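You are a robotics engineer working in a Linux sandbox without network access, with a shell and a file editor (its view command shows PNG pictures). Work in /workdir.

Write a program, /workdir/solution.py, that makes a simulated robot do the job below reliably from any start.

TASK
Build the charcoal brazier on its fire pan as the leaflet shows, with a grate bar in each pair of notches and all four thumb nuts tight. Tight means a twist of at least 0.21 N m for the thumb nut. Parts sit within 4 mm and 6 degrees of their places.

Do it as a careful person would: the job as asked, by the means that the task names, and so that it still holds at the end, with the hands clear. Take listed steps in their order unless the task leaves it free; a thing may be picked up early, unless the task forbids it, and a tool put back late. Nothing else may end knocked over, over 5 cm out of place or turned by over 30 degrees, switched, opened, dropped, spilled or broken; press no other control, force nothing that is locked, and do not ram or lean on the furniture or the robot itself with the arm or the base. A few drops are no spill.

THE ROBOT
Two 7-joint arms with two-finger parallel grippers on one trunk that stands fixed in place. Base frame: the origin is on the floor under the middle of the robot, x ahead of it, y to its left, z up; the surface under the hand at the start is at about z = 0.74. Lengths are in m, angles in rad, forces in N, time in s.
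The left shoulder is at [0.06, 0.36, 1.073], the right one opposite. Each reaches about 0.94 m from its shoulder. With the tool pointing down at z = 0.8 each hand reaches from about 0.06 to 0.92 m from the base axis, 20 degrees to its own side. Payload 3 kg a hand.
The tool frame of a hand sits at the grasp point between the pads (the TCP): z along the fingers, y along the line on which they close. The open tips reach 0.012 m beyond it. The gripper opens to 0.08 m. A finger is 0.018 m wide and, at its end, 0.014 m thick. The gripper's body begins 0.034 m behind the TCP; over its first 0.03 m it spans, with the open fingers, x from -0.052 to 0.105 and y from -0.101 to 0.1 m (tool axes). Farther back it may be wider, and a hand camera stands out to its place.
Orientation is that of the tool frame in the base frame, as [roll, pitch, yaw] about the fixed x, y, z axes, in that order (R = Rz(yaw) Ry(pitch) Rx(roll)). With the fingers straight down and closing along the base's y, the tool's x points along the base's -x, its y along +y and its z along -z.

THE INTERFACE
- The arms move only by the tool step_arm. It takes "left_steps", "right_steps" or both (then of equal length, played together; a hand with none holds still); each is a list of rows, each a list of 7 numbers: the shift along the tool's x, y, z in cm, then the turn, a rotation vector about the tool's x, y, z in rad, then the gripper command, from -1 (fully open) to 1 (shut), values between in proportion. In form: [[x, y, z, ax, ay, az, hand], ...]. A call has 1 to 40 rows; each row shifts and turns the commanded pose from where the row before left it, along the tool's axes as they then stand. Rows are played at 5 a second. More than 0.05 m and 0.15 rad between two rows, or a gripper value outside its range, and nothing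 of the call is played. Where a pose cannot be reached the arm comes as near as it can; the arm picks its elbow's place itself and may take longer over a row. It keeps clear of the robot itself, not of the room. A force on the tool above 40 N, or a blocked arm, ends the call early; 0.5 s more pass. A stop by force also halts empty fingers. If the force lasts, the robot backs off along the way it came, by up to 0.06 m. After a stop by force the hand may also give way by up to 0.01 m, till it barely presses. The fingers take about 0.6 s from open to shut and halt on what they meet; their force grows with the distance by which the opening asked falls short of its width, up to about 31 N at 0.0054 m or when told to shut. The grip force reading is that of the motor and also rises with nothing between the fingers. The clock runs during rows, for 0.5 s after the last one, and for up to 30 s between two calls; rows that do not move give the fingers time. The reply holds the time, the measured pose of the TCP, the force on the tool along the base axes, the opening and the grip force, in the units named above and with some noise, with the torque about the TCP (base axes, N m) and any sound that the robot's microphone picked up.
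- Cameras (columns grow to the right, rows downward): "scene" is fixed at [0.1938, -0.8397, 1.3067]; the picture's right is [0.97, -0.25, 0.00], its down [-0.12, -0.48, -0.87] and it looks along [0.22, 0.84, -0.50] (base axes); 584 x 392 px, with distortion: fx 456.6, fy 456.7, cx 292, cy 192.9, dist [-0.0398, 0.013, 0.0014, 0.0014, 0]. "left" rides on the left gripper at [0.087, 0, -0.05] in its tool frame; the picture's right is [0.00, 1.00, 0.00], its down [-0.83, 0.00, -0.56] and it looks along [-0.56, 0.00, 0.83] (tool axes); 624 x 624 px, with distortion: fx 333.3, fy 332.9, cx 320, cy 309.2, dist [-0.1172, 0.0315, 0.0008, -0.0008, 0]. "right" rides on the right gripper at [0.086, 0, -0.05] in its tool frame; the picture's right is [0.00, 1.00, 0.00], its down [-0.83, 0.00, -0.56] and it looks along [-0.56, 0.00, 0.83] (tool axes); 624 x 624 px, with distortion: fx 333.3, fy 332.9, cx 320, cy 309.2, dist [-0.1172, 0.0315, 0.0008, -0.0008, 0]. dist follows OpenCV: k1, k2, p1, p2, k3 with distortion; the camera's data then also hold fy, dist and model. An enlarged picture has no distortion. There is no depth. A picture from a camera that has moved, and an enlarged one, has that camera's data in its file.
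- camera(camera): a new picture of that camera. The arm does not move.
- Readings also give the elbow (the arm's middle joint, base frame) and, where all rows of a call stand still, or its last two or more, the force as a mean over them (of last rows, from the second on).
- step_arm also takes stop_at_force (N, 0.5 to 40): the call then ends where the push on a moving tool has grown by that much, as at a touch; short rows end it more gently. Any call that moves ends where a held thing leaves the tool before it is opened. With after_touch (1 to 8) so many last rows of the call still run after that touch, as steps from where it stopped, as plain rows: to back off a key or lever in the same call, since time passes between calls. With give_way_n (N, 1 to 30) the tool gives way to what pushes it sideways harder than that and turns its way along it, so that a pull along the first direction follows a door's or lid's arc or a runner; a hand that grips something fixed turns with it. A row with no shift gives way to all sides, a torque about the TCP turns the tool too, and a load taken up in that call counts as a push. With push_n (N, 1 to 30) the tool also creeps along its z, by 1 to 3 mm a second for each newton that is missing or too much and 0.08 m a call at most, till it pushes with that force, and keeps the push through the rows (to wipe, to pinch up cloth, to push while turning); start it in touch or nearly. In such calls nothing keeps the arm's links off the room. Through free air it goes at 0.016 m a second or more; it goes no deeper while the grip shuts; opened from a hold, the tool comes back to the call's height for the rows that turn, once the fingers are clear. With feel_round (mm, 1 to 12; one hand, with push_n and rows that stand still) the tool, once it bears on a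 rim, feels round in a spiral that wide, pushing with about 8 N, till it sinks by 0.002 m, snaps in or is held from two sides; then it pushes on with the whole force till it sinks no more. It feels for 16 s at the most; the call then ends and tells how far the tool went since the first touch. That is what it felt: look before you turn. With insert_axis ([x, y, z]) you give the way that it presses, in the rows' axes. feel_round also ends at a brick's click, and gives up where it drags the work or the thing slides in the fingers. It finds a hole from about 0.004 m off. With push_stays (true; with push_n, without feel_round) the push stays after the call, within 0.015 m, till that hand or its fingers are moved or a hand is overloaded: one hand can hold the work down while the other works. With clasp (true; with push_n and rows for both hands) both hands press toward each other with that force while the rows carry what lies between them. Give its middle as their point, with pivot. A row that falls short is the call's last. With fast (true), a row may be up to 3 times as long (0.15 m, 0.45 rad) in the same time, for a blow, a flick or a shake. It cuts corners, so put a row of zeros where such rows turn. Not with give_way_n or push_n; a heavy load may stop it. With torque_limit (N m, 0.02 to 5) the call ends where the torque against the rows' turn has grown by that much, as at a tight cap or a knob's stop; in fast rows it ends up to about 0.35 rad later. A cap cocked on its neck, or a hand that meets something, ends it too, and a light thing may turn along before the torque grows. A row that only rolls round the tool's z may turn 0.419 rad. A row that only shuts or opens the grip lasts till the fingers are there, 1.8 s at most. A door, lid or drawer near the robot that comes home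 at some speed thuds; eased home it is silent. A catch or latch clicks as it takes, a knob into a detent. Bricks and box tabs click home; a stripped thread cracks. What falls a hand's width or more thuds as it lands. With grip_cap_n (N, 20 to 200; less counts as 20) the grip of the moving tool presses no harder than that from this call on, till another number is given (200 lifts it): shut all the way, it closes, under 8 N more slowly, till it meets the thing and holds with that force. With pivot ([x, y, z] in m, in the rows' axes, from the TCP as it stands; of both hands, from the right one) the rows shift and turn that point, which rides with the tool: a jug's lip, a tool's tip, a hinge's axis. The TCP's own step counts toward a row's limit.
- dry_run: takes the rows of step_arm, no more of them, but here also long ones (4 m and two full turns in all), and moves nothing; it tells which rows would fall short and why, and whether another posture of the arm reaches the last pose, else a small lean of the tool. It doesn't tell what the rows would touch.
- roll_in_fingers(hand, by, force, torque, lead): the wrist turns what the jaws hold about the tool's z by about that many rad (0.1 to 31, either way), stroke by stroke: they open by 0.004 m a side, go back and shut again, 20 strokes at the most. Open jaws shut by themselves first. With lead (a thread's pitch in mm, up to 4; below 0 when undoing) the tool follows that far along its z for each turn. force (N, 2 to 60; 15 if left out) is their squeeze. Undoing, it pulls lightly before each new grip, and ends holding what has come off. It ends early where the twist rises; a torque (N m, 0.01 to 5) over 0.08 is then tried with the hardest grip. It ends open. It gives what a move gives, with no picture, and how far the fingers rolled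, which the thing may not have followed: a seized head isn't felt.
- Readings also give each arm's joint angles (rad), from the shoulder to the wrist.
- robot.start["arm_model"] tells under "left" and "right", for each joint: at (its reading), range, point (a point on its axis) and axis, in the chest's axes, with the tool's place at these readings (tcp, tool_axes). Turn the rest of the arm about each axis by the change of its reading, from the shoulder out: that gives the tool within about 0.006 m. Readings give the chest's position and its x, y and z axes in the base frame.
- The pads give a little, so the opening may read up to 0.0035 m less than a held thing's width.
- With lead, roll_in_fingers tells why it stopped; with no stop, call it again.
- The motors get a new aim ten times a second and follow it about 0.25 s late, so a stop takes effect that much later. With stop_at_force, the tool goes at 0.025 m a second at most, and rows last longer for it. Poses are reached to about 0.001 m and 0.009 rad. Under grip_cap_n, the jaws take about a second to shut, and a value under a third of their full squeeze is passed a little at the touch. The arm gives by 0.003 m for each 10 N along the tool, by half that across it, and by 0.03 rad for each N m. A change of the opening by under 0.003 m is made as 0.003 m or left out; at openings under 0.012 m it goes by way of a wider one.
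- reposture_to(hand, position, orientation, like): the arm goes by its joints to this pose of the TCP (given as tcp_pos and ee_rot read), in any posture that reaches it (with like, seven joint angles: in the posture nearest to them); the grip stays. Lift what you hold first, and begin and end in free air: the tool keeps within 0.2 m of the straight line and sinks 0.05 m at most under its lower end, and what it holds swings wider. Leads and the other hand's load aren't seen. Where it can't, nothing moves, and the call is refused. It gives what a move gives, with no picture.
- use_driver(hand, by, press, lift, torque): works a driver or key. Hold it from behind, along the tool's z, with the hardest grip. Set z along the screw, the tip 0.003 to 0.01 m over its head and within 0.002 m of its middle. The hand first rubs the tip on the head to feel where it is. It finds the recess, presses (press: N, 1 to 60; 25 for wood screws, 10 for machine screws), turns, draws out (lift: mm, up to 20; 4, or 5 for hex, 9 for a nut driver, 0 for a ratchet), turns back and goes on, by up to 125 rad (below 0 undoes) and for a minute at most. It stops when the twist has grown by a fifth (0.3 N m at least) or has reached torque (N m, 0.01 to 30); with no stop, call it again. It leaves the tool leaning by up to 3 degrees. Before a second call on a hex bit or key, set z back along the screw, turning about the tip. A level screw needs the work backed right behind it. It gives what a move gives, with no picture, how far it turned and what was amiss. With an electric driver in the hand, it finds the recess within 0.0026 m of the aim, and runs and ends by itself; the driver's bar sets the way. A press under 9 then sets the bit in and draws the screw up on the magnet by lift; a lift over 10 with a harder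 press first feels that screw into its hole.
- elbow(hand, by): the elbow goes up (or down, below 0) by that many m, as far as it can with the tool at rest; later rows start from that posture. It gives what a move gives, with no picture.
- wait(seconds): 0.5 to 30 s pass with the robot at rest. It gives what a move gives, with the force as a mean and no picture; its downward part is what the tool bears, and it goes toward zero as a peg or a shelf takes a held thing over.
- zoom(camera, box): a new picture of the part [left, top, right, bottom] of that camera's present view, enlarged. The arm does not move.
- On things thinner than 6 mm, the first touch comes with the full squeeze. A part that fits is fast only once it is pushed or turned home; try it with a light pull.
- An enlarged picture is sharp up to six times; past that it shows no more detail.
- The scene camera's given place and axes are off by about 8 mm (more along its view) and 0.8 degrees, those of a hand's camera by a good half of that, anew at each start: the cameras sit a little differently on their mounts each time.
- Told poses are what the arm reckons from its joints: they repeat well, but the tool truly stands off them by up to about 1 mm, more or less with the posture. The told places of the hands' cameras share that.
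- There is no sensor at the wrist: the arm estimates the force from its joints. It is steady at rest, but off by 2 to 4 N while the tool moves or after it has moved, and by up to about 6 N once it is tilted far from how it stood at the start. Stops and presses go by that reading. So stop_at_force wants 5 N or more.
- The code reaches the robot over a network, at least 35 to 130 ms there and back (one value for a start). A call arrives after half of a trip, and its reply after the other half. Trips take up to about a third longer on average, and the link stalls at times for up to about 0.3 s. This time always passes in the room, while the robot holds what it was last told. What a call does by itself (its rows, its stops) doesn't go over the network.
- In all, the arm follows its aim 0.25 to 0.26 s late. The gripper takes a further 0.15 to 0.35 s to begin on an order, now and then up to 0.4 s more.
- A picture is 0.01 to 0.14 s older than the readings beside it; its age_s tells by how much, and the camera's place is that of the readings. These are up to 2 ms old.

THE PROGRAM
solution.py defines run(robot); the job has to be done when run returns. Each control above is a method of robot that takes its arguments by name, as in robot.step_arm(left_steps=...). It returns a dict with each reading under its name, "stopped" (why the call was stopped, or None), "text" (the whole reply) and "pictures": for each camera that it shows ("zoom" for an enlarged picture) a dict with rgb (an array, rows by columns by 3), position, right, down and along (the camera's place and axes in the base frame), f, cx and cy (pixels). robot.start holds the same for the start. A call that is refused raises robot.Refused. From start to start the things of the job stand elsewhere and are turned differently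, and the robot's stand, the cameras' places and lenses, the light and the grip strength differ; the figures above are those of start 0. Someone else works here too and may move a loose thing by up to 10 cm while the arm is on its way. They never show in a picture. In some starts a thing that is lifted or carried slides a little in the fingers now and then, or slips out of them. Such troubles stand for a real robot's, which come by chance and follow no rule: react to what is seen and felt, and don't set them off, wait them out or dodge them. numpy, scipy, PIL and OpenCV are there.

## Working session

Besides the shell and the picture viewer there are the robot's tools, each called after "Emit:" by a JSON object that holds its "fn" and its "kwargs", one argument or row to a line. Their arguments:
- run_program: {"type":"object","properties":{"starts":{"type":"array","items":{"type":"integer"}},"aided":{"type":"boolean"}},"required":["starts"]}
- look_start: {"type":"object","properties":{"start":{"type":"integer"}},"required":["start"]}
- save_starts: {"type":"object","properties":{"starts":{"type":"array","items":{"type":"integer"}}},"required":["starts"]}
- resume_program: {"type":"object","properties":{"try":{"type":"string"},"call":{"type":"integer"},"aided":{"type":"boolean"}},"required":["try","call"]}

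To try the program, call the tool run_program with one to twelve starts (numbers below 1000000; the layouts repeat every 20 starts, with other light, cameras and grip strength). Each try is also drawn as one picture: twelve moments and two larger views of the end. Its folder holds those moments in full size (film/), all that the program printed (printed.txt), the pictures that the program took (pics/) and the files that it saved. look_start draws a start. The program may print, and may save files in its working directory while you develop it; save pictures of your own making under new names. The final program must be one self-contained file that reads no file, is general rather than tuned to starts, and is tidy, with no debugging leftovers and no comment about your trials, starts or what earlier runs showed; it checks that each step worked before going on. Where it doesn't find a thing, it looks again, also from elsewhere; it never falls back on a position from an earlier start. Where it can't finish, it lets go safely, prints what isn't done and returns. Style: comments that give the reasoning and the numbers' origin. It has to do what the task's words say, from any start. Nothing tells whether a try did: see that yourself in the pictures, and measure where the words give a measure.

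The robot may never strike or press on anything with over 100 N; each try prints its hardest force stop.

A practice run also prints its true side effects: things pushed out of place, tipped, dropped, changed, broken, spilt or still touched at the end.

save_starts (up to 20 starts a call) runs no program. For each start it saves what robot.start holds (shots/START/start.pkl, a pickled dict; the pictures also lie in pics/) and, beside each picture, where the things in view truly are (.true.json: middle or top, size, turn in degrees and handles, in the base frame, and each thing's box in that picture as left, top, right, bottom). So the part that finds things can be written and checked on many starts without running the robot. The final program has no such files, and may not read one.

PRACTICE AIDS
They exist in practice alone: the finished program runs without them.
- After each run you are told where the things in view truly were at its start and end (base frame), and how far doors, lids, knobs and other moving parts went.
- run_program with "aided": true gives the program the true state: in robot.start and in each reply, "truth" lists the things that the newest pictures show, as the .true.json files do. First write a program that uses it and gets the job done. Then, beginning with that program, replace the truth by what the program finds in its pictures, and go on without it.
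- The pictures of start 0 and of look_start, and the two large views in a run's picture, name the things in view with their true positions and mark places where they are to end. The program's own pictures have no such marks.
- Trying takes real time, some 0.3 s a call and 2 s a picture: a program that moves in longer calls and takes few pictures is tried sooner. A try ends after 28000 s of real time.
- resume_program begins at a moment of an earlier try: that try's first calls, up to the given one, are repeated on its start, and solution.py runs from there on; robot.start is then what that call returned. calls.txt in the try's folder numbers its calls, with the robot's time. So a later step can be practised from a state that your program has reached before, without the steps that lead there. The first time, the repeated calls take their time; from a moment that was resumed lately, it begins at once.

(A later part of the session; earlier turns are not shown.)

View /workdir/tmp/a.jpg

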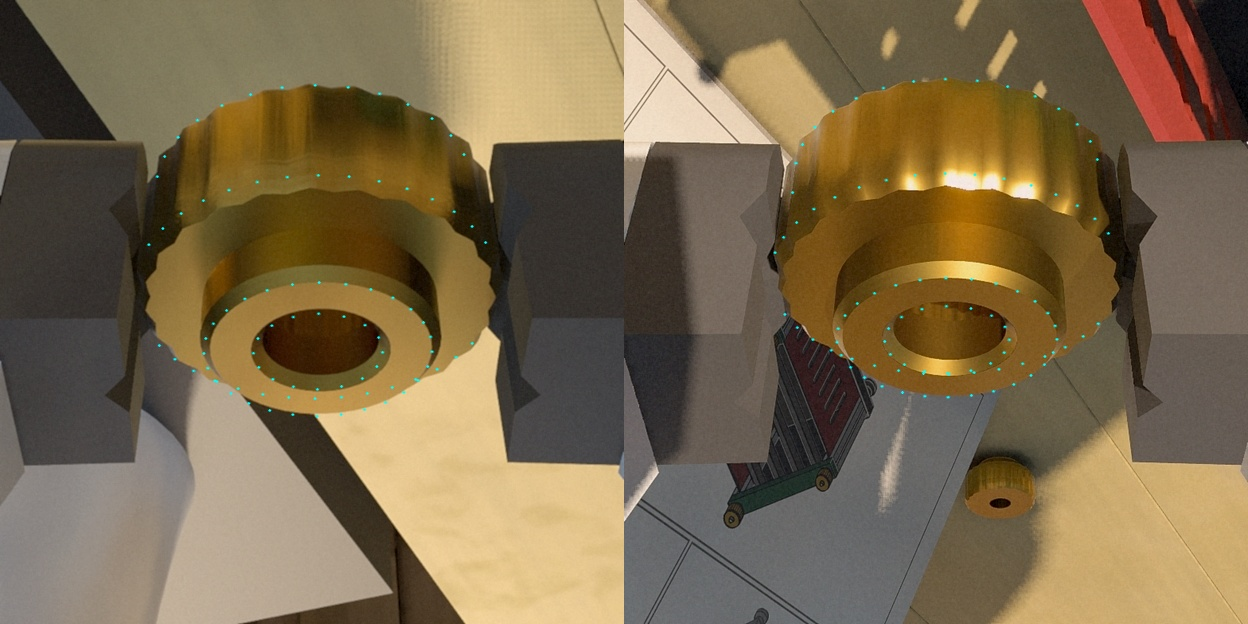

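```bash
cd /workdir && wc -l src/*.py && cat src/a_base.py src/b_vision.py
```

```text
  281 src/a_base.py
  216 src/b_vision.py
  231 src/c_arm.py
   68 src/d_find.py
   71 src/e_bench.py
  733 src/f_build.py
   15 src/y_run.py
  136 src/z_dev.py
   34 src/z_exp.py
   41 src/z_reach.py
   11 src/z_run1.py
   10 src/z_run2.py
   47 src/z_test.py
 1894 total
"""Build the charcoal brazier on its fire pan, in the order of the leaflet.

The hand cameras are first calibrated on the pan's four studs. Each part is then found by
matching its edges, gripped where the hand has room, measured in the fingers, lowered into
its place under a force limit, and looked at again before the next one is fetched.

Lengths are in m, angles in rad. A pose is a 4 x 4 matrix. A part's frame lies in its middle,
x along it and z up. The hand's frame is the tool's, turned over so that z points to the wrist.
"""
import copy
import itertools

import cv2
import numpy as np
from scipy.optimize import least_squares
from scipy.spatial.transform import Rotation

MM = 0.001
TABLE_Z = 0.74


class Trouble(Exception):
    """A step did not work out; the text says how."""


# ---------------------------------------------------------------- geometry

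def pose(x=0.0, y=0.0, z=0.0, yaw=0.0, tilt=0.0, lean=0.0):
    """Turned by yaw about z, then by tilt about the new y, then by lean about the new x."""
    T = np.eye(4)
    T[:3, :3] = Rotation.from_euler("ZYX", [yaw, tilt, lean]).as_matrix()
    T[:3, 3] = x, y, z
    return T


def angles(T):
    return Rotation.from_matrix(T[:3, :3]).as_euler("ZYX")


def yaw_of(T):
    return np.arctan2(T[1, 0], T[0, 0])


def wrap(angle, period=2 * np.pi):
    return (angle + period / 2) % period - period / 2


def inv(T):
    return np.linalg.inv(T)


def apply(T, points):
    return np.asarray(points) @ T[:3, :3].T + T[:3, 3]


def shift(T, offset):
    """The pose moved along the base axes."""
    return pose(*offset) @ T


def nudge(step):
    """The pose (or stack of poses) for [shift, rotation vector]."""
    step = np.asarray(step, float)
    T = np.zeros(step.shape[:-1] + (4, 4))
    T[..., :3, :3] = Rotation.from_rotvec(step[..., 3:]).as_matrix()
    T[..., :3, 3], T[..., 3, 3] = step[..., :3], 1
    return T


def apart(A, B):
    """Distance and angle between two poses."""
    return np.linalg.norm(A[:3, 3] - B[:3, 3]), Rotation.from_matrix(A[:3, :3].T @ B[:3, :3]).magnitude()


def box(x, y, z):
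    """Lower and upper corner, from ranges in mm; one number stands for plus and minus it."""
    return np.array([(-r, r) if np.isscalar(r) else sorted(r) for r in (x, y, z)], float).T * MM


def box_distance(points, bounds):
    """Signed distance of points from a box."""
    out = np.maximum(bounds[0] - points, points - bounds[1])
    return np.linalg.norm(np.maximum(out, 0), axis=-1) + np.minimum(out.max(axis=-1), 0)


def box_hides(points, eye, bounds):
    """Which points the box hides from the eye. It is shrunk so as to spare its own surface."""
    ray = eye - points
    ray = np.where(np.abs(ray) < 1e-9, 1e-9, ray)
    a, b = (bounds[0] + 0.2 * MM - points) / ray, (bounds[1] - 0.2 * MM - points) / ray
    return np.maximum(np.minimum(a, b).max(axis=-1), 0) < np.minimum(np.maximum(a, b).min(axis=-1), 1)


def box_skin(bounds, gap=6 * MM):
    """Points all over the surface of a box."""
    axes = [np.linspace(lo, hi, int((hi - lo) / gap) + 2) for lo, hi in bounds.T]
    grid = np.stack(np.meshgrid(*axes), -1).reshape(-1, 3)
    return grid[box_distance(grid, bounds) > -1e-9]


# ---------------------------------------------------------------- the parts' shapes

def line(corners, gap, closed=True):
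    """Samples [point, tangent] along a polyline given in mm."""
    corners = np.array(corners, float)
    rows = []
    for a, b in zip(corners, np.roll(corners, -1, 0) if closed else corners[1:]):
        length = np.linalg.norm(b - a)
        count = max(1, round(length / gap))
        rows += [np.r_[(a + (b - a) * (i + 0.5) / count) * MM, (b - a) / length] for i in range(count)]
    return np.array(rows)


def ring(radius, z, count, x=0.0):
    """Samples [point, tangent] round a level circle given in mm."""
    t = np.linspace(0, 2 * np.pi, count, endpoint=False)
    return np.c_[(x + radius * np.cos(t)) * MM, radius * np.sin(t) * MM, np.full(count, z * MM),
                 -np.sin(t), np.cos(t), np.zeros(count)]


def oblong(x0, x1, y, z, gap):
    return line([(x0, -y, z), (x1, -y, z), (x1, y, z), (x0, y, z)], gap)


def box_edges(x0, x1, y, z, gap):
    uprights = [line([(u, v, -z), (u, v, z)], gap, False) for u in (x0, x1) for v in (-y, y)]
    return np.vstack([oblong(x0, x1, y, z, gap), oblong(x0, x1, y, -z, gap)] + uprights)


class Shape:
    """What is known of a kind of thing: its sharp edges, its bulk as boxes, and the turn about
    z after which it looks the same. A round thing has a drum (radius and height of its foot,
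    then of its top, in mm), whose outline depends on where it is seen from. The tint (log of red
    and of blue over green) is given where edges alone could be taken for a shadow's. seen is the
    score that a close look has to reach. A long part has the edges of its end at -x listed apart."""

    def __init__(self, name, edges, boxes, period, drum=None, tint=None, seen=0.45, end=None):
        self.name, self.edges, self.boxes = name, np.vstack(edges), boxes
        self.period, self.drum, self.tint, self.seen = period, drum, tint, seen
        self.end = end and np.vstack(end)
        self.half = np.abs(boxes).max(axis=(0, 1))
        self.skin = np.vstack([box_skin(b) for b in boxes])
        if drum:
            self.skin = self.skin[np.hypot(*self.skin[:, :2].T) < 1.15 * drum[0] * MM]

    def with_edges(self, edges):
        other = copy.copy(self)
        other.edges = edges
        return other

    def seen_from(self, eye):
        """The edge samples that the thing does not itself hide from an eye in its own frame."""
        if self.drum:
            radius, bottom, top_radius, top = self.drum
            side = np.array([-eye[1], eye[0]]) / np.hypot(*eye[:2])
            foot = ring(radius, bottom, 32)
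            flanks = [line([(*u * radius, bottom), (*u * top_radius, top)], 2.5, False) for u in (side, -side)]
            return np.vstack([self.edges, foot[foot[:, :2] @ eye[:2] > (radius * MM) ** 2]] + flanks)
        hidden = np.any([box_hides(self.edges[:, :3], eye, b) for b in self.boxes], axis=0)
        return self.edges[~hidden]


def moved(edges, T):
    return np.c_[apply(T, edges[:, :3]), edges[:, 3:] @ T[:3, :3].T]


def post_shape():
    """26 mm square, 90 mm tall, bore 9 mm. Each face has a groove 6 mm deep and 3.7 mm wide,
    which flares to 7 mm at both ends."""
    face = [line([(13, -13, 45), (13, -3.5, 45), (7, -3.5, 45), (7, 3.5, 45), (13, 3.5, 45), (13, 13, 45)], 2, False),
            line([(13, -13, 45), (13, -13, -45), (13, -1.85, -45), (13, -1.85, 41)], 6, False),
            line([(13, 13, -45), (13, 1.85, -45), (13, 1.85, 41)], 6, False)]
    faces = [moved(np.vstack(face), pose(yaw=i * np.pi / 2)) for i in range(4)]
    return Shape("post", faces + [ring(4.5, 45, 16)], [box(13, 13, 45)], np.pi / 2)


def plate_shape(name, half, notches=(), vents=()):
    """2.5 mm sheet, 86 mm tall, corners cut by 3 mm. Notches are 11 mm wide and 10.5 mm deep and
    flare by 2 mm; vents are 8 mm wide."""
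    top = [(-half, 40), (3 - half, 43)]
    for x in notches:
        top += [(x - 7.5, 43), (x - 5.5, 40), (x - 5.5, 32.5), (x + 5.5, 32.5), (x + 5.5, 40), (x + 7.5, 43)]
    top += [(half - 3, 43), (half, 40)]
    outline = top + [(half, -40), (half - 3, -43), (3 - half, -43), (-half, -40)]
    edges = [line([(x, y, z) for x, z in outline], 4) for y in (-1.25, 1.25)]
    edges += [line([(x, -1.25, z), (x, 1.25, z)], 0.8, False) for x, z in top]
    edges += [line([(x + u, y, -17), (x + u, y, 17)], 11, False) for x in vents for u in (-4, 4) for y in (-1.25, 1.25)]
    ends = [3 - half] + [x + u for x in notches for u in (-7.5, 7.5)] + [half - 3]
    teeth = [box(span, 1.25, (32, 43)) for span in zip(ends[::2], ends[1::2])]
    end = [line([(8 - half, y, 43), (3 - half, y, 43), (-half, y, 40)], 0.7, False) for y in (-1.25, 1.25)]
    end += [line([(-half, -1.25, 40), (-half, 1.25, 40)], 0.2, False)]
    # Crosswise samples beyond the end count against any place where the long edges go on.
    end += [line([(-half - x, y - 0.1, 40), (-half - x, y + 0.1, 40)], 1, False) for x in range(2, 7) for y in (-1.25, 1.25)]
    return Shape(name, edges, [box(half, 1.25, (-43, 32.5))] + teeth, np.pi, seen=0.27, end=end)


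# All sizes were measured in pictures of the parts, rectified with a calibrated camera.
NOTCHES = (-60, -20, 20, 60)
POST = post_shape()
WIND = plate_shape("vented wind plate", 107, vents=range(-72, 73, 24))
SIDE = plate_shape("notched side plate", 87, notches=NOTCHES)
BAR = Shape("grate bar", [box_edges(-118, 118, 5, 5, 6), box_edges(-124, -118, 8, 8, 3), box_edges(118, 124, 8, 8, 3)],
            [box(118, 5, 5), box((-124, -118), 8, 8), box((118, 124), 8, 8)], np.pi, tint=(0, 0),
            end=[oblong(-124, -118, 8, 8, 1)])
RAIL = Shape("top rail", [box_edges(-108, 108, 13, 4, 5), ring(4.7, 4, 16, -95), ring(4.7, 4, 16, 95)],
             [box(108, 13, 4)], np.pi, tint=(-0.5, -0.27), end=[ring(4.7, 4, 40, -95)])
# A nut's knurled head is a cone, which hides the collar that it stands on.
NUT = Shape("thumb nut", [ring(12.9, 7, 40), ring(4.3, 7, 24)], [box(14, 14, 7)], 0, drum=(13.8, -2.3, 12.9, 7))
# A stud's frame lies in its tip: a flat of 6 mm, chamfered to 8 mm, then the bright thread.
STUD = Shape("stud", [ring(3, 0, 40), ring(4, -1, 16)], [box(4, 4, (-114, 0))], 0, drum=(4, -14, 4, -1))
# The pan's frame lies on the table under its middle, y along its longer side.
PAN = Shape("fire pan", [oblong(-114, 114, 134, 31, 6)], [box(114, 134, (0, 24))]
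            + [box((s * 110, s * 114), 134, (0, 31)) for s in (-1, 1)]
            + [box(114, (s * 130, s * 134), (0, 31)) for s in (-1, 1)], np.pi)
STUD_XY = np.array([(-95, -115), (-95, 115), (95, -115), (95, 115)]) * MM
STUD_TOP = 138 * MM
PAN_FLOOR = 24 * MM
# The rack's frame lies on the table too; its four slots are 45 mm apart and end 8 mm above it.
RACK = Shape("rack", [oblong(-70, 70, 85.5, 22, 6)], [box(70, 85.5, (0, 22))], 2 * np.pi)
SLOTS = [(shape, pose(0, y * MM, 51 * MM)) for shape, y in ((SIDE, -67.5), (SIDE, -22.5), (WIND, 22.5), (WIND, 67.5))]
# The leaflet is an A3 card that stands on its long edge, 55 degrees steep.
LEAFLET = Shape("leaflet", [oblong(-148.5, 148.5, 210, 0, 12)], [box(148.5, 210, (-2, 0))], 2 * np.pi)
LEAFLET_STANCE = pose(tilt=np.radians(-55)) @ pose(0.1485)


def group(name, members, period):
    """One shape made of several, each given with its pose."""
    boxes = [np.sort(apply(T, bounds), axis=0) for shape, T in members for bounds in shape.boxes]
    return Shape(name, [moved(shape.edges, T) for shape, T in members], boxes, period)


TOPPLED = pose(tilt=np.pi / 2)
FALLEN = group("fallen post", [(POST, TOPPLED)], np.pi)


class Thing:
    """A shape at a pose in the base frame."""

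    def __init__(self, shape, T):
        self.shape, self.T = shape, T

    @property
    def at(self):
        return self.T[:3, 3]

    def hides(self, points, eye):
        back = inv(self.T)
        points, eye = apply(back, points), apply(back, eye)
        return np.any([box_hides(points, eye, b) for b in self.shape.boxes], axis=0)

    def distance(self, points):
        points = apply(inv(self.T), points)
        return np.min([box_distance(points, b) for b in self.shape.boxes], axis=0)

    def touches(self, other, margin):
        return self.distance(apply(other.T, other.shape.skin)).min() < margin


# The places of the parts in the pan's frame, in the leaflet's order. A bar lies 10.5 mm deep in its
# notches, a rail on the 90 mm posts, a nut on the 8 mm rail.
PLACES = [Thing(shape, pose(x, y, PAN_FLOOR + z * MM, yaw)) for shape, spots, z, yaw in (
    (POST, STUD_XY[[3, 1, 2, 0]], 45, 0),
    (WIND, [(95 * MM, 0), (-95 * MM, 0)], 43, np.pi / 2),
    (SIDE, [(0, 115 * MM), (0, -115 * MM)], 43, 0),
    (BAR, [(x * MM, 0) for x in NOTCHES[::-1]], 80.5, np.pi / 2),
    (RAIL, [(0, -115 * MM), (0, 115 * MM)], 94, 0),
    (NUT, STUD_XY[[1, 3, 2, 0]], 105, 0)) for x, y in spots]


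def studs_of(pan):
    return [Thing(STUD, pan.T @ pose(x, y, STUD_TOP)) for x, y in STUD_XY]


def hand_boxes(opening):
    """The hand in its own frame, after the robot's description: the fingers (which thicken
    toward their roots), the body, a box on its back, the camera and the wrist."""
    inner = opening / MM / 2
    fingers = [box(width, (s * inner, s * (inner + thick)), z) for s in (-1, 1)
               for width, thick, z in ((9, 14, (-12, 8)), (10, 21, (8, 20)), (11, 27, (20, 34)))]
    return fingers + [box(31, 102, (34, 135)), box((31, 52), 20, (34, 75)), box((-106, -31), 16, (39, 105)),
                      box(52, 52, (85, 260))]


# ---------------------------------------------------------------- seeing

def edge_field(rgb, blur):
    """The direction of the edges in a picture as (cos, sin) of the doubled angle. Taken from
    the logarithm of the colours and saturating at a step of some 10 %, it is nearly the same
    in sun and shade, and it averages to zero over grain."""
    image = np.log(cv2.GaussianBlur(rgb.astype(np.float32), (0, 0), blur) + 20)
    gx, gy = cv2.Sobel(image, -1, 1, 0) / 8, cv2.Sobel(image, -1, 0, 1) / 8
    xx, yy, xy = (gx * gx).sum(2), (gy * gy).sum(2), (gx * gy).sum(2)
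    return np.dstack([xx - yy, 2 * xy]) / (xx + yy + (0.04 / max(blur, 1)) ** 2)[..., None]


def doubled(tangents):
    """What edge_field shows on an edge that runs along these directions of the picture."""
    u, v = tangents[..., 0], tangents[..., 1]
    return np.stack([v * v - u * u, -2 * u * v], -1) / (u * u + v * v + 1e-12)[..., None]


def sample(image, uv):
    uv = np.clip(uv, -9, 9999).astype(np.float32)
    return cv2.remap(image, uv[..., 0], uv[..., 1], cv2.INTER_LINEAR, borderMode=cv2.BORDER_REPLICATE)


class View:
    """A picture of a hand's camera, with where the camera truly was."""

    def __init__(self, picture, arm):
        self.rgb, self.arm = picture["rgb"], arm
        self.f = np.array([picture["f"], picture.get("fy", picture["f"])])
        self.centre = np.array([picture["cx"], picture["cy"]])
        self.dist = picture.get("dist")
        self.told = np.eye(4)
        axes = np.array([picture[key] for key in ("right", "down", "along")]).T
        self.told[:3, :3], self.told[:3, 3] = Rotation.from_matrix(axes).as_matrix(), picture["position"]
        self.told_hand, self.joint_axes, self.opening = arm.told, arm.joint_axes(), arm.opening
        self.fields = {}
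        self.correct(arm.errors)

    def correct(self, errors):
        """Apply a calibration: six errors of the camera's mount, then those of the arm."""
        arm_error = nudge(errors[6:] @ self.joint_axes)
        self.T, self.hand = arm_error @ self.told @ nudge(errors[:6]), arm_error @ self.told_hand
        self.eye = self.T[:3, 3]

    def project(self, points):
        local = (points - self.eye) @ self.T[:3, :3]
        depth = np.maximum(local[..., 2], 1e-3)
        x, y = np.clip(local[..., 0] / depth, -2, 2), np.clip(local[..., 1] / depth, -2, 2)
        if self.dist is not None:
            k1, k2, p1, p2, k3 = self.dist
            r2 = x * x + y * y
            k = 1 + r2 * (k1 + r2 * (k2 + r2 * k3))
            x, y = (x * k + 2 * p1 * x * y + p2 * (r2 + 2 * x * x),
                    y * k + p1 * (r2 + 2 * y * y) + 2 * p2 * x * y)
        return np.stack([x, y], -1) * self.f + self.centre

    def scale(self, points):
        """Pixels to the metre at these points."""
        return self.f[0] / np.maximum((points - self.eye) @ self.T[:3, 2], 1e-3)

    def shows(self, points, screens=()):
        """Which points lie in the picture, hidden neither by the hand nor by the screens."""
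        uv = self.project(points)
        seen = np.all((uv > 4) & (uv < np.array(self.rgb.shape[1::-1]) - 5), axis=-1)
        back = inv(self.hand)
        local, eye = apply(back, points), apply(back, self.eye)
        for bounds in hand_boxes(self.opening)[:7]:
            seen &= ~box_hides(local, eye, bounds + [[-MM], [MM]])
        for thing in screens:
            seen &= ~thing.hides(points, self.eye)
        return seen

    def field(self, blur):
        blur = 2 ** (round(2 * np.log2(max(blur, 0.7))) / 2)
        if blur not in self.fields:
            self.fields[blur] = edge_field(self.rgb, blur)
        return self.fields[blur]

    def edges_of(self, shape, T, screens=()):
        """The edge samples of a thing that this picture should show, in the thing's frame."""
        edges = shape.seen_from(apply(inv(T), self.eye))
        return edges[self.shows(apply(T, edges[:, :3]), screens)]

    def trace(self, edges, poses):
        """Where edge samples fall in the picture, and their directions there, for a stack of poses."""
        R, p = np.swapaxes(poses[..., :3, :3], -1, -2), poses[..., None, :3, 3]
        points = edges[:, :3] @ R + p
        uv = self.project(points)
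        return uv, self.project(points + edges[:, 3:] @ R * 1e-4) - uv

    def agreement(self, edges, poses, blur):
        """For each pose and sample: 1 where the picture has an edge that way, about 0 by chance."""
        uv, along = self.trace(edges, poses)
        field = self.field(blur * np.median(self.scale(apply(poses[0], edges[:, :3]))))
        return (sample(field, uv) * doubled(along)).sum(-1)

    def nearest_edges(self, edges, T, reach):
        """For each sample the strongest edge within reach across it: its pixel, normal and weight."""
        uv, along = self.trace(edges, T)
        normal = along[:, ::-1] * [1, -1] / (np.linalg.norm(along, axis=1)[:, None] + 1e-12)
        span = np.maximum(reach * self.scale(apply(T, edges[:, :3])), 1.5)
        steps = np.linspace(-1.2, 1.2, 25)
        image = np.log(cv2.GaussianBlur(self.rgb.astype(np.float32), (0, 0), max(0.7, np.median(span) / 8)) + 20)
        profile = sample(image, uv[:, None] + normal[:, None] * (span[:, None] * steps)[..., None])
        slope = np.linalg.norm(profile[:, 2:] - profile[:, :-2], axis=2)
        best = (np.sqrt(slope) * np.exp(-0.5 * steps[1:-1] ** 2)).argmax(1).clip(2, 20)
        around = best[:, None] + np.arange(-2, 3)
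        peak = np.take_along_axis(slope, around, 1) ** 2 + 1e-12
        offset = (peak * steps[1:-1][around]).sum(1) / peak.sum(1) * span
        return uv + normal * offset[:, None], normal, np.minimum(np.sqrt(peak.sum(1)) / 0.08, 1)


def fit(views, shape, T, freedom, screens=(), about=None, step=MM):
    """Fit a thing's edges to pictures. freedom gives how far it may be off in each of x, y, z
    and the turns about them, in the frame about (its own, if none is given). A grid search
    with that step finds the place, least squares on the edges refines it. Returns the pose
    and how well its edges agree with the pictures, from about 0 to 1."""
    about = T if about is None else about
    inside, freedom = inv(about) @ T, np.array(freedom, float)
    free = np.flatnonzero(freedom)
    lever = np.linalg.norm(apply(inside, shape.edges[:, :3]), axis=1).mean()
    unit = np.r_[np.ones(3), np.full(3, 1 / lever)]

    def posed(x):
        full = np.zeros(np.shape(x)[:-1] + (6,))
        full[..., free] = x * unit[free]
        return about @ nudge(full) @ inside

    def visible(at):
        pairs = [(view, view.edges_of(shape, at, screens)) for view in views]
        return [(view, edges) for view, edges in pairs if len(edges) >= 3]

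    x, span = np.zeros(len(free)), freedom[free] / unit[free]
    while True:
        # Where the grid would be too large, a coarser one is searched first.
        coarse = max(step, (np.prod(2 * span + step) / 6000) ** (1 / len(free)))
        counts = np.ceil(span / coarse)
        grid = x + np.array(list(itertools.product(*[np.arange(-n, n + 1) for n in counts]))) * coarse
        pairs = visible(posed(x))
        if not pairs:
            return T, 0.0
        poses = posed(grid)
        thin = 1 + sum(len(edges) for _, edges in pairs) // 250
        x = grid[sum(view.agreement(edges[::thin], poses, coarse / 2).sum(1) for view, edges in pairs).argmax()]
        if coarse <= step:
            break
        span = np.minimum(span, 2 * coarse)

    for reach in (1.5 * step, step, 0.6 * step):
        at = posed(x)
        found = [(view, edges, *view.nearest_edges(edges, at, reach), view.scale(apply(at, edges[:, :3])))
                 for view, edges in visible(at)]

        def misfit(trial, start=x, found=found):
            trial_pose = posed(trial)
            rows = [((view.project(apply(trial_pose, edges[:, :3])) - pixel) * normal).sum(1) * weight / scale
                    for view, edges, pixel, normal, weight, scale in found]
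            return np.concatenate(rows + [0.2 * (trial - start)]) / reach

        x = least_squares(misfit, x, bounds=(x - 2 * reach, x + 2 * reach), loss="cauchy", f_scale=0.25,
                          x_scale=MM, max_nfev=12).x
    return posed(x), score(views, shape, posed(x), screens, step / 3)


def score(views, shape, T, screens=(), blur=MM / 3):
    """How well the pictures agree with a thing at that pose, from about 0 to 1."""
    pairs = [(view, view.edges_of(shape, T, screens)) for view in views]
    marks = [view.agreement(edges, T[None], blur)[0] for view, edges in pairs if len(edges) >= 3]
    return float(np.concatenate(marks).mean()) if marks else 0.0


class Plan:
    """Pictures rectified onto a level plane and merged. Edges that truly lie at that height
    fall together, all others fade."""

    def __init__(self, views, z, low, high, pixel):
        self.low, self.pixel = np.array(low, float), pixel
        xs, ys = np.arange(low[0], high[0], pixel), np.arange(low[1], high[1], pixel)
        points = np.dstack(np.meshgrid(xs, ys) + (np.full((len(ys), len(xs)), z),))
        self.field, total = np.zeros(points.shape[:2] + (2,), np.float32), np.full(points.shape[:2], 1e-3, np.float32)
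        for view in views:
            sparse = points[::4, ::4]
            rays = sparse - view.eye
            # Steep, near views show the most.
            weight = view.shows(sparse) * (rays[..., 2] / np.linalg.norm(rays, axis=2)) ** 4
            weight = cv2.resize(cv2.erode(weight.astype(np.float32), np.ones((3, 3))), points.shape[1::-1])
            blur = max(0.01, 0.4 * pixel * view.f[0] / (view.eye[2] - z) - 0.4)
            flat = sample(cv2.GaussianBlur(view.rgb, (0, 0), blur), view.project(points))
            self.field += edge_field(flat, 0.7) * weight[..., None]
            total += weight
        self.field /= total[..., None]

    def matches(self, edges, yaws, count, spacing):
        """The best places for a level outline, as (x, y, yaw), no two within spacing."""
        best, best_yaw = np.full(self.field.shape[:2], -1.0), np.zeros(self.field.shape[:2])
        for yaw in yaws:
            R = pose(yaw=yaw)[:2, :2]
            spots = edges[:, :2] @ R.T / self.pixel
            middle = np.ceil(np.abs(spots).max(0)).astype(int) + 1
            corner, rest = np.floor(spots).astype(int) + middle, spots % 1
            kernel = np.zeros((*(2 * middle[::-1] + 1), 2), np.float32)
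            for du, dv in itertools.product((0, 1), repeat=2):
                share = np.abs(1 - du - rest[:, 0]) * np.abs(1 - dv - rest[:, 1]) / len(edges)
                np.add.at(kernel, (corner[:, 1] + dv, corner[:, 0] + du), doubled(edges[:, 3:5] @ R.T) * share[:, None])
            match = sum(cv2.filter2D(self.field[..., i], -1, kernel[..., i], borderType=cv2.BORDER_CONSTANT) for i in (0, 1))
            best_yaw[match > best] = yaw
            best = np.maximum(best, match)
        places = []
        for _ in range(count):
            v, u = np.unravel_index(best.argmax(), best.shape)
            places.append((*(self.low + np.array([u, v]) * self.pixel), best_yaw[v, u]))
            spread = pose(yaw=best_yaw[v, u])[:2, :2] @ (np.array([[1, 1, -1, -1], [1, -1, -1, 1]]) * np.array(spacing)[:, None])
            cv2.fillConvexPoly(best, np.round(spread.T / self.pixel + [u, v]).astype(np.int32), -1.0)
        return places
```

```bash
cd /workdir && cat src/c_arm.py src/d_find.py
```

```text
# ---------------------------------------------------------------- moving

OVER = np.diag([-1.0, 1.0, -1.0])  # from the tool's axes to the hand's and back
OPEN = 0.08
LOW = TABLE_Z + 0.15  # nothing but the leaflet stands taller than this
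CRUISE = 1.1  # at this height the hand and what it holds pass over everything, the leaflet included
CAMERA = pose(-0.087, 0, 0.05)  # the camera's place on the hand


class Arm:
    """One arm. Its poses are the hand's true ones, as far as the calibration tells them."""

    def __init__(self, robot, side):
        self.robot, self.side = robot, side
        self.sign = 1 if side == "left" else -1
        self.model = robot.start["arm_model"][side]
        self.chest = np.array(robot.start["chest position"])
        self.shoulder = self.chest + self.model["point"][0]
        self.home = pose(0.5, self.sign * 0.25, CRUISE)
        self.errors = np.zeros(14)
        self.held = None  # the thing in the fingers, with its pose in the hand's frame
        self.gripped = 0.0  # the opening when it was taken
        self.read(robot.start)
        self.asked = min(self.opening, OPEN)

    def read(self, reply):
        self.told = np.eye(4)
        self.told[:3, :3] = Rotation.from_euler("xyz", reply[self.side + "_ee_rot"]).as_matrix() @ OVER
        self.told[:3, 3] = reply[self.side + "_tcp_pos"]
        self.joints = np.array(reply[self.side + "_joint angles"])
        self.opening = reply[self.side + "_width"]
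        self.force = np.array(reply[self.side + "_contact_force"])
        self.torque = np.array(reply[self.side + "_ft_torque"])
        return reply

    def joint_axes(self):
        """For each joint, the [shift, turn] in the base frame that one radian of it gives the hand;
        last, that of the whole arm standing higher."""
        T, twists = pose(*self.chest), []
        for axis, point, turn in zip(self.model["axis"], self.model["point"], self.joints - self.model["at"]):
            direction = T[:3, :3] @ axis
            twists.append(np.r_[np.cross(apply(T, point), direction), direction])
            T = T @ pose(*point) @ nudge(np.r_[0, 0, 0, np.array(axis) * turn]) @ inv(pose(*point))
        return np.array(twists + [[0, 0, 1, 0, 0, 0]])

    @property
    def T(self):
        return nudge(self.errors[6:] @ self.joint_axes()) @ self.told

    def levelled(self, T):
        """The pose to ask for so that the fingers truly stand at T's height. The joints tell that to 1 mm;
        the calibration is worse at it, since it cannot tell a low hand from a low camera."""
        return shift(T, [0, 0, self.T[2, 3] - self.told[2, 3]])

    def wrist_roll(self, T):
        """The last joint's angle from the middle of its range, roughly, for a hand that points down."""
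        bearing = np.arctan2(*(T[:3, 3] - self.shoulder)[1::-1])
        return wrap(self.sign * (yaw_of(T) - bearing) - np.mean(self.model["range"][6]))

    def radius(self, T):
        """How far out from the shoulder the wrist stands, which is 0.21 m behind the grasp point."""
        return np.linalg.norm((apply(T, [0, 0, 0.21]) - self.shoulder)[:2])

    def crowds(self, T):
        """Whether the wrist could brush the other arm's shoulder, which the dry run does not always tell.
        Their housings stand out by some 0.11 m each."""
        return np.linalg.norm(apply(T, [0, 0, 0.21])[:2] - self.shoulder[:2] * [1, -1]) < 0.24

    def strain(self, T):
        """0 for the most comfortable pose, 1 at the ends of the wrist's roll and of the arm's reach."""
        return np.linalg.norm([self.wrist_roll(T) / 2.7, (self.radius(T) - 0.535) / 0.28, 2 * self.crowds(T)], 4)

    def between(self, A, B, stride, swing=0.14):
        """Poses from A to B, A left out. The yaw goes the way round that the wrist allows."""
        turn = angles(B) - angles(A)
        rolled = self.sign * (self.wrist_roll(B) - self.wrist_roll(A))
        turn[0] = rolled + wrap(turn[0] - rolled)
        count = int(max(np.linalg.norm(B[:3, 3] - A[:3, 3]) / stride, np.abs(turn).sum() / swing)) + 1
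        return [pose(*(A[:3, 3] + (B[:3, 3] - A[:3, 3]) * k), *(angles(A) + turn * k))
                for k in np.arange(1, count + 1) / count]

    def rows(self, targets, stride, swing=0.14, start=None):
        poses = [self.T if start is None else start]
        for target in targets:
            poses += self.between(poses[-1], target, stride, swing)
        steps = [inv(A) @ B for A, B in zip(poses, poses[1:])]
        return [[*(OVER @ S[:3, 3] * 100), *(OVER @ Rotation.from_matrix(S[:3, :3]).as_rotvec()), self.command()]
                for S in steps]

    def command(self):
        return 1 - 2 * self.asked / OPEN

    def play(self, rows, **options):
        """Play rows; returns why they were stopped, or None."""
        for first in range(0, len(rows), 40):
            chunk = [[float(value) for value in row] for row in rows[first:first + 40]]
            reply = self.read(self.robot.step_arm(**{self.side + "_steps": chunk}, **options))
            if self.held and self.opening < self.gripped / 2:
                name, self.held = self.held.shape.name, None
                raise Trouble(f"the {name} slipped out of the fingers")
            if reply["stopped"]:
                return reply["stopped"].split(";")[0]
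            if "out of reach" in reply["text"]:
                raise Trouble(f"the {self.side} arm could not reach where it was sent")
        return None

    def still(self, count):
        return [[0, 0, 0, 0, 0, 0, self.command()]] * count

    def move(self, *targets, stride=0.04, start=None, **options):
        # The row at rest lets the arm catch up, so that a picture taken next fits the readings.
        stopped = self.play(self.rows(targets, stride, start=start) + self.still(1), **options)
        if stopped:
            raise Trouble(f"the {self.side} arm was stopped: {stopped}")

    def rise(self, by, stride=0.04):
        self.move(shift(self.T, [0, 0, max(by, 0)]), stride=stride)

    def approach(self, target, heights):
        """Come down over a target in stages. The joints' friction leaves the hand some 0.5 mm off
        after each, now this way and now that, so only the mean of these errors is corrected.
        Returns the pose from which the next rows are to be reckoned."""
        start = self.T
        for count, height in enumerate(heights, 2):
            stage = shift(target, [0, 0, height])
            self.move(stage, stride=5 * MM, start=start, stop_at_force=10)
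            error = inv(stage) @ self.T
            start = stage @ nudge(np.r_[error[:3, 3], Rotation.from_matrix(error[:3, :3]).as_rotvec()] / (count - 1))
        return start

    def reaches(self, *targets):
        if any(self.crowds(T) for A, B in zip(targets, targets[1:] + targets[-1:]) for T in self.between(A, B, 0.03)):
            return False
        rows = [[float(value) for value in row] for row in self.rows(targets, 0.3, 0.8)]
        try:
            return "every row is in reach" in self.robot.dry_run(**{self.side + "_steps": rows})["text"]
        except self.robot.Refused:  # the way is too long to be tried
            return False

    def swing(self, T, joints):
        """Go by the joints to a pose high over the table, in the posture nearest to the given one."""
        turned = Rotation.from_matrix(T[:3, :3] @ OVER).as_euler("xyz").tolist()
        reply = self.read(self.robot.reposture_to(hand=self.side, position=T[:3, 3].tolist(), orientation=turned, like=joints))
        if reply["stopped"]:
            raise Trouble(f"the {self.side} arm was stopped as it swung round")

    def unwind(self):
        """Go home, with the elbow on top and the rolling joints near the middle of their ranges."""
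        self.swing(self.home, [0.25, 0, 0, 2.1, 0, 1.0, 0.25])

    def park(self):
        """Turn the arm outward from the upper arm on, so that shoulder and elbow are out of the other arm's way."""
        self.swing(pose(0.37, self.sign * 0.78, CRUISE, self.sign * 0.95), [0, -0.16, -0.89, 2.11, -0.14, 1.14, 0.12])

    def grip(self, opening):
        self.asked = opening
        return self.play(self.still(3))

    def roll(self, by, torque):
        """Turn a nut down its thread, stroke by stroke, till it takes that torque; ends open."""
        reply = self.read(self.robot.roll_in_fingers(hand=self.side, by=float(by), force=30, torque=torque, lead=PITCH / MM))
        self.asked = self.opening
        return reply

    def look(self):
        return View(self.robot.camera(camera=self.side)["pictures"][self.side], self)

    def zoom(self, view, points, margin):
        """An enlarged picture of some points and a margin round them, from a view just taken."""
        points = np.reshape(points, (-1, 3))
        size = view.rgb.shape[0]
        uv = view.project(points).clip(0, size)
        # Past six times there is no more detail.
        half = np.clip(np.ptp(uv, axis=0).max() / 2 + margin * view.scale(points).max(), size / 12, size / 2)
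        middle = ((uv.min(0) + uv.max(0)) / 2).clip(half, size - half)
        frame = [int(value) for value in (*(middle - half), *(middle + half))]
        return View(self.robot.zoom(camera=self.side, box=frame)["pictures"]["zoom"], self)


def viewpoint(target, distance, yaw=0.0, tilt=0.0, lean=0.0, up=0.2):
    """The hand's pose that has the target at a distance before the camera, a little above the
    picture's middle, where the fingers do not hide it. The camera looks 0.6 rad off the tool's z."""
    turned = pose(0, 0, 0, yaw, tilt, lean)
    sight = turned[:3, :3] @ [np.sin(0.6 - up), 0, -np.cos(0.6 - up)]
    return shift(turned, np.asarray(target) - distance * sight) @ inv(CAMERA)


def calibrate(arm, pan, sightings):
    """Solve for the errors of the arm's camera and joints, and for the pan's place, such that
    the stud tips fall on the pixels where they were seen. Returns each sighting's misfit."""
    spread = np.r_[np.full(3, 6 * MM), np.full(3, 0.01), np.full(7, 0.002), MM, 0.05, 0.05, 0.2]
    start = pan.T

    def misfit(x):
        x = x * spread
        pan.T = pose(*(start[:2, 3] + x[14:16]), TABLE_Z, yaw_of(start) + x[16])
        tips = [stud.at for stud in studs_of(pan)]
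        rows = []
        for view, index, pixel in sightings:
            view.correct(x[:14])
            rows.append((view.project(tips[index]) - pixel) / view.scale(tips[index]))
        return np.array(rows)

    def cost(x):
        # A sighting is good to about 0.15 mm; one that is far off is a false match and counts little.
        rows = misfit(x) / (0.15 * MM)
        size = np.linalg.norm(rows, axis=1, keepdims=True) + 1e-9
        return np.r_[(rows / size * np.sqrt(2 * soft ** 2 * (np.hypot(1, size / soft) - 1))).ravel(), x]

    x = np.r_[arm.errors, 0, 0, 0] / spread
    for soft in (10, 1):
        x = least_squares(cost, x, max_nfev=25).x
    arm.errors = (x * spread)[:14]
    return np.linalg.norm(misfit(x), axis=1)


def place_pan(pan, sightings):
    """The pan's pose from sightings of its studs, and how many of them agree with it. The height
    is given some play, since the told place of the camera is off by up to 1 mm."""
    def posed(x, rise=0.0):
        return pose(*(pan.at[:2] + x[:2]), TABLE_Z + rise, yaw_of(pan.T) + x[2] / 0.15)

    def misfit(x):
        tips = [stud.at for stud in studs_of(Thing(PAN, posed(x, x[3])))]
        rows = [(view.project(tips[i]) - pixel) / view.scale(tips[i]) for view, i, pixel in sightings]
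        return np.r_[np.ravel(rows), 0.2 * x[3]]

    result = least_squares(misfit, np.zeros(4), loss="soft_l1", f_scale=0.2 * MM, x_scale=MM)
    return posed(result.x), np.sum(np.linalg.norm(result.fun[:-1].reshape(-1, 2), axis=1) < 0.7 * MM)


# ---------------------------------------------------------------- finding things

BENCH = (0.15, -0.68), (0.92, 0.75)  # the part of the table that the arms can work on
SEEN = 0.5  # true parts score 0.6 to 0.9, chance matches up to 0.4
FAINT = 0.35  # the same limit for large outlines, which chance matches far worse


def tint_error(views, thing):
    """How far the colour along a thing's middle line is from its kind's."""
    points = apply(thing.T, np.linspace(-0.8, 0.8, 30)[:, None] * [thing.shape.half[0], 0, 0])
    colours = [sample(view.rgb, view.project(points)[None])[0][view.shows(points)] for view in views]
    colours = np.log(np.vstack(colours) + 5.0)
    if len(colours) == 0:
        return 0.0
    return np.linalg.norm(np.median(colours[:, [0, 2]] - colours[:, [1]], axis=0) - thing.shape.tint)


def search(views, shape, stance, count, screens):
    """The likeliest places, with their scores, of a thing that rests as stance says (its pose
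    at x = y = yaw = 0). Its top outline proposes places, a fit of all its edges judges them."""
    edges = moved(shape.edges, stance)
    level = edges[np.abs(edges[:, 5]) < 0.1]
    top = np.median(level[level[:, 2] > level[:, 2].max() - 3.5 * MM, 2])
    outline = level[np.abs(level[:, 2] - top) < MM]
    half = np.abs(outline[:, :2]).max(axis=0)
    pixel = 1.5 * MM if half.max() < 0.06 else 2 * MM
    turn = 1.3 * pixel / half.max()
    yaws = np.arange(0, shape.period, turn) if shape.period else [0]
    found = []
    for x, y, yaw in Plan(views, top, *BENCH, pixel).matches(outline, yaws, 2 * count + 5, np.maximum(half / 2, 4 * MM)):
        place = pose(x, y, 0, yaw)
        freedom = [max(2 * MM, half[0] / 15), 2 * MM, 0, 0, 0, turn if shape.period else 0]
        T, mark = fit(views, shape, place @ stance, freedom, screens, about=place, step=1.5 * MM)
        thing = Thing(shape, T)
        if shape.tint is not None:
            # Sun and sky shift a tint by up to 0.15; a shadow on the yellow table is 0.3 off grey.
            mark -= max(0, tint_error(views, thing) - 0.15)
        if not any(screen.touches(thing, -3 * MM) for screen in screens):
            found.append((mark, thing))
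    kept = []
    for mark, thing in sorted(found, key=lambda pair: -pair[0]):
        if not any(thing.touches(other, 2 * MM) for _, other in kept):
            kept.append((mark, thing))
    return kept[:count]


def fit_held(views, shape, T, slide):
    """Fit a part in the fingers, given its expected pose in the hand's frame. The fingers centre it
    across to within the calibration's 1.5 mm; along them it may have slid or pivoted by slide."""
    hand = views[0].hand
    T = hand @ T
    if shape.end is None:
        T, _ = fit(views, shape, T, [slide, 1.5 * MM, slide, 0, 0, 0], about=hand, step=0.6 * MM)
        if slide > 3 * MM:
            T, _ = fit(views, shape, T, [slide, 0, slide, 0, slide / 0.04, 0], about=hand, step=0.6 * MM)
        freedom = [MM / 4, MM / 4, MM / 4, 0.005, 0.005, 0.005 if shape.period else 0]
        T, mark = fit(views, shape, T, freedom, about=hand, step=0.5 * MM)
        return inv(hand) @ T, mark
    # The long edges of the top tell all but the place along them. The end under the camera tells
    # that, and is fitted by itself so as not to be outvoted.
    lengthwise = shape.edges[np.abs(shape.edges[:, 3]) > 0.999]
    ridge = shape.with_edges(lengthwise[np.isclose(lengthwise[:, 2], np.median(lengthwise[lengthwise[:, 2] > 0, 2]))])
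    T, _ = fit(views, ridge, T, [0, 1.5 * MM, slide, 0, 0, 0.01], about=hand, step=0.4 * MM)
    T, side_mark = fit(views, ridge, T, [0, MM / 4, slide, 0, slide / 0.05, 0.003], about=hand, step=0.3 * MM)
    T, end_mark = fit(views, shape.with_edges(shape.end), T, [slide + 2 * MM, 0, 0, 0, 0, 0], step=0.3 * MM)
    return inv(hand) @ T, min(side_mark, end_mark)
```

```bash
cd /workdir && cat src/e_bench.py src/y_run.py
```

```text
class Bench:
    """What is known to stand where."""

    def __init__(self):
        self.pan = self.leaflet = self.rack = None
        self.loose = []
        self.built = []  # with their poses in the pan's frame
        self.slots = list(SLOTS)  # those whose plate is not built in yet
        self.ground = np.zeros((0, 2))  # two corners of the stretch of table on which things were seen to stand

    def brazier(self, finished=False):
        parts = PLACES if finished else self.built
        return [self.pan] + studs_of(self.pan) + [Thing(part.shape, self.pan.T @ part.T) for part in parts]

    def fixtures(self, finished=False):
        return (self.brazier(finished) if self.pan else []) + list(filter(None, (self.leaflet, self.rack)))

    def things(self, but=None, finished=False):
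        return self.fixtures(finished) + [thing for thing in self.loose if thing is not but]

    def missing(self, shape):
        return sum(place.shape is shape for place in PLACES) - sum(part.shape is shape for part in self.built)

    def bears(self, thing):
        """Whether the table is known to reach under the middle half of a thing, so that it cannot fall off."""
        points = apply(thing.T, thing.shape.skin / 2)[:, :2]
        return np.all((points > self.ground[0] - 0.01) & (points < self.ground[1] + 0.01))

    def note_built(self, part, origin):
        self.built.append(part)
        if part.shape in (WIND, SIDE):
            emptied = min(self.slots, key=lambda slot: apart(self.rack.T @ slot[1], origin)[0])
            self.slots = [slot for slot in self.slots if slot is not emptied]

    def find_plates(self, views):
        """The rack with the plates that are still in it. Their thin edges are easily missed, so the
        rack's last place is tried as well."""
        screens, stack = self.brazier(), group("rack", [(RACK, np.eye(4))] + self.slots, RACK.period)
        places = [(thing.T, mark) for mark, thing in search(views, stack, pose(z=TABLE_Z), 4, screens) if mark > FAINT]
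        if self.rack:
            places.append(fit(views, stack, self.rack.T, [5 * MM, 5 * MM, 0, 0, 0, 0.05], screens, step=1.5 * MM))
        if not places:
            return []
        self.rack = Thing(RACK, max(places, key=lambda pair: pair[1])[0])
        plates = [Thing(shape, self.rack.T @ T) for shape, T in self.slots]
        return [plate for plate in plates if score(views, plate.shape, plate.T, screens + [self.rack] + plates, MM / 2) > 0.2]

    def update(self, views):
        """Find everything but the pan in pictures of the whole table."""
        # The leaflet is read from the robot's side, so it stands somewhere behind the pan.
        foot = pose(self.pan.at[0] + 0.25, self.pan.at[1], TABLE_Z)
        T, mark = fit(views, LEAFLET, foot @ LEAFLET_STANCE, [0.12, 0.22, 0, 0, 0, 0.4], about=foot, step=3 * MM)
        if mark > FAINT:
            self.leaflet = Thing(LEAFLET, T)
        self.loose = self.find_plates(views) if self.slots else []
        for shape, kind in ((POST, POST), (FALLEN, POST), (RAIL, RAIL), (BAR, BAR), (NUT, NUT)):
            count = self.missing(kind) - sum(part.shape is kind for part in self.loose)
            if count:
                found = search(views, shape, pose(z=TABLE_Z + shape.half[2]), count, self.things())
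                self.loose += [thing for mark, thing in found if mark > SEEN]
        points = np.vstack([self.ground] + [apply(thing.T, thing.shape.skin)[:, :2] for thing in self.loose + [self.pan]])
        self.ground = np.array([points.min(axis=0), points.max(axis=0)])


def room(boxes, T, things):
    """The least distance between boxes at a pose and some things."""
    points = apply(inv(T), np.vstack([np.zeros((0, 3))] + [apply(thing.T, thing.shape.skin) for thing in things]))
    near = points[box_distance(points, np.array([np.min(boxes, axis=(0, 1)), np.max(boxes, axis=(0, 1))])) < 0.04]
    return min(box_distance(near, bounds).min(initial=0.04) for bounds in boxes)


def run(robot):
    builder = Builder(robot)
    if builder.persist(builder.prepare) and builder.persist(builder.make_room):
        for place in PLACES:
            if not builder.persist(builder.build_in, place):
                break
    if not builder.persist(builder.withdraw):
        print("Not done: the hand could not be got clear of the table.")
    left = [place.shape.name for place in PLACES[len(builder.bench.built):]]
    if left:
        print("Not done. Still to be built in:", ", ".join(f"{left.count(name)} x {name}" for name in dict.fromkeys(left)))
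    else:
        print("The brazier is built and its four nuts are tight.")
```

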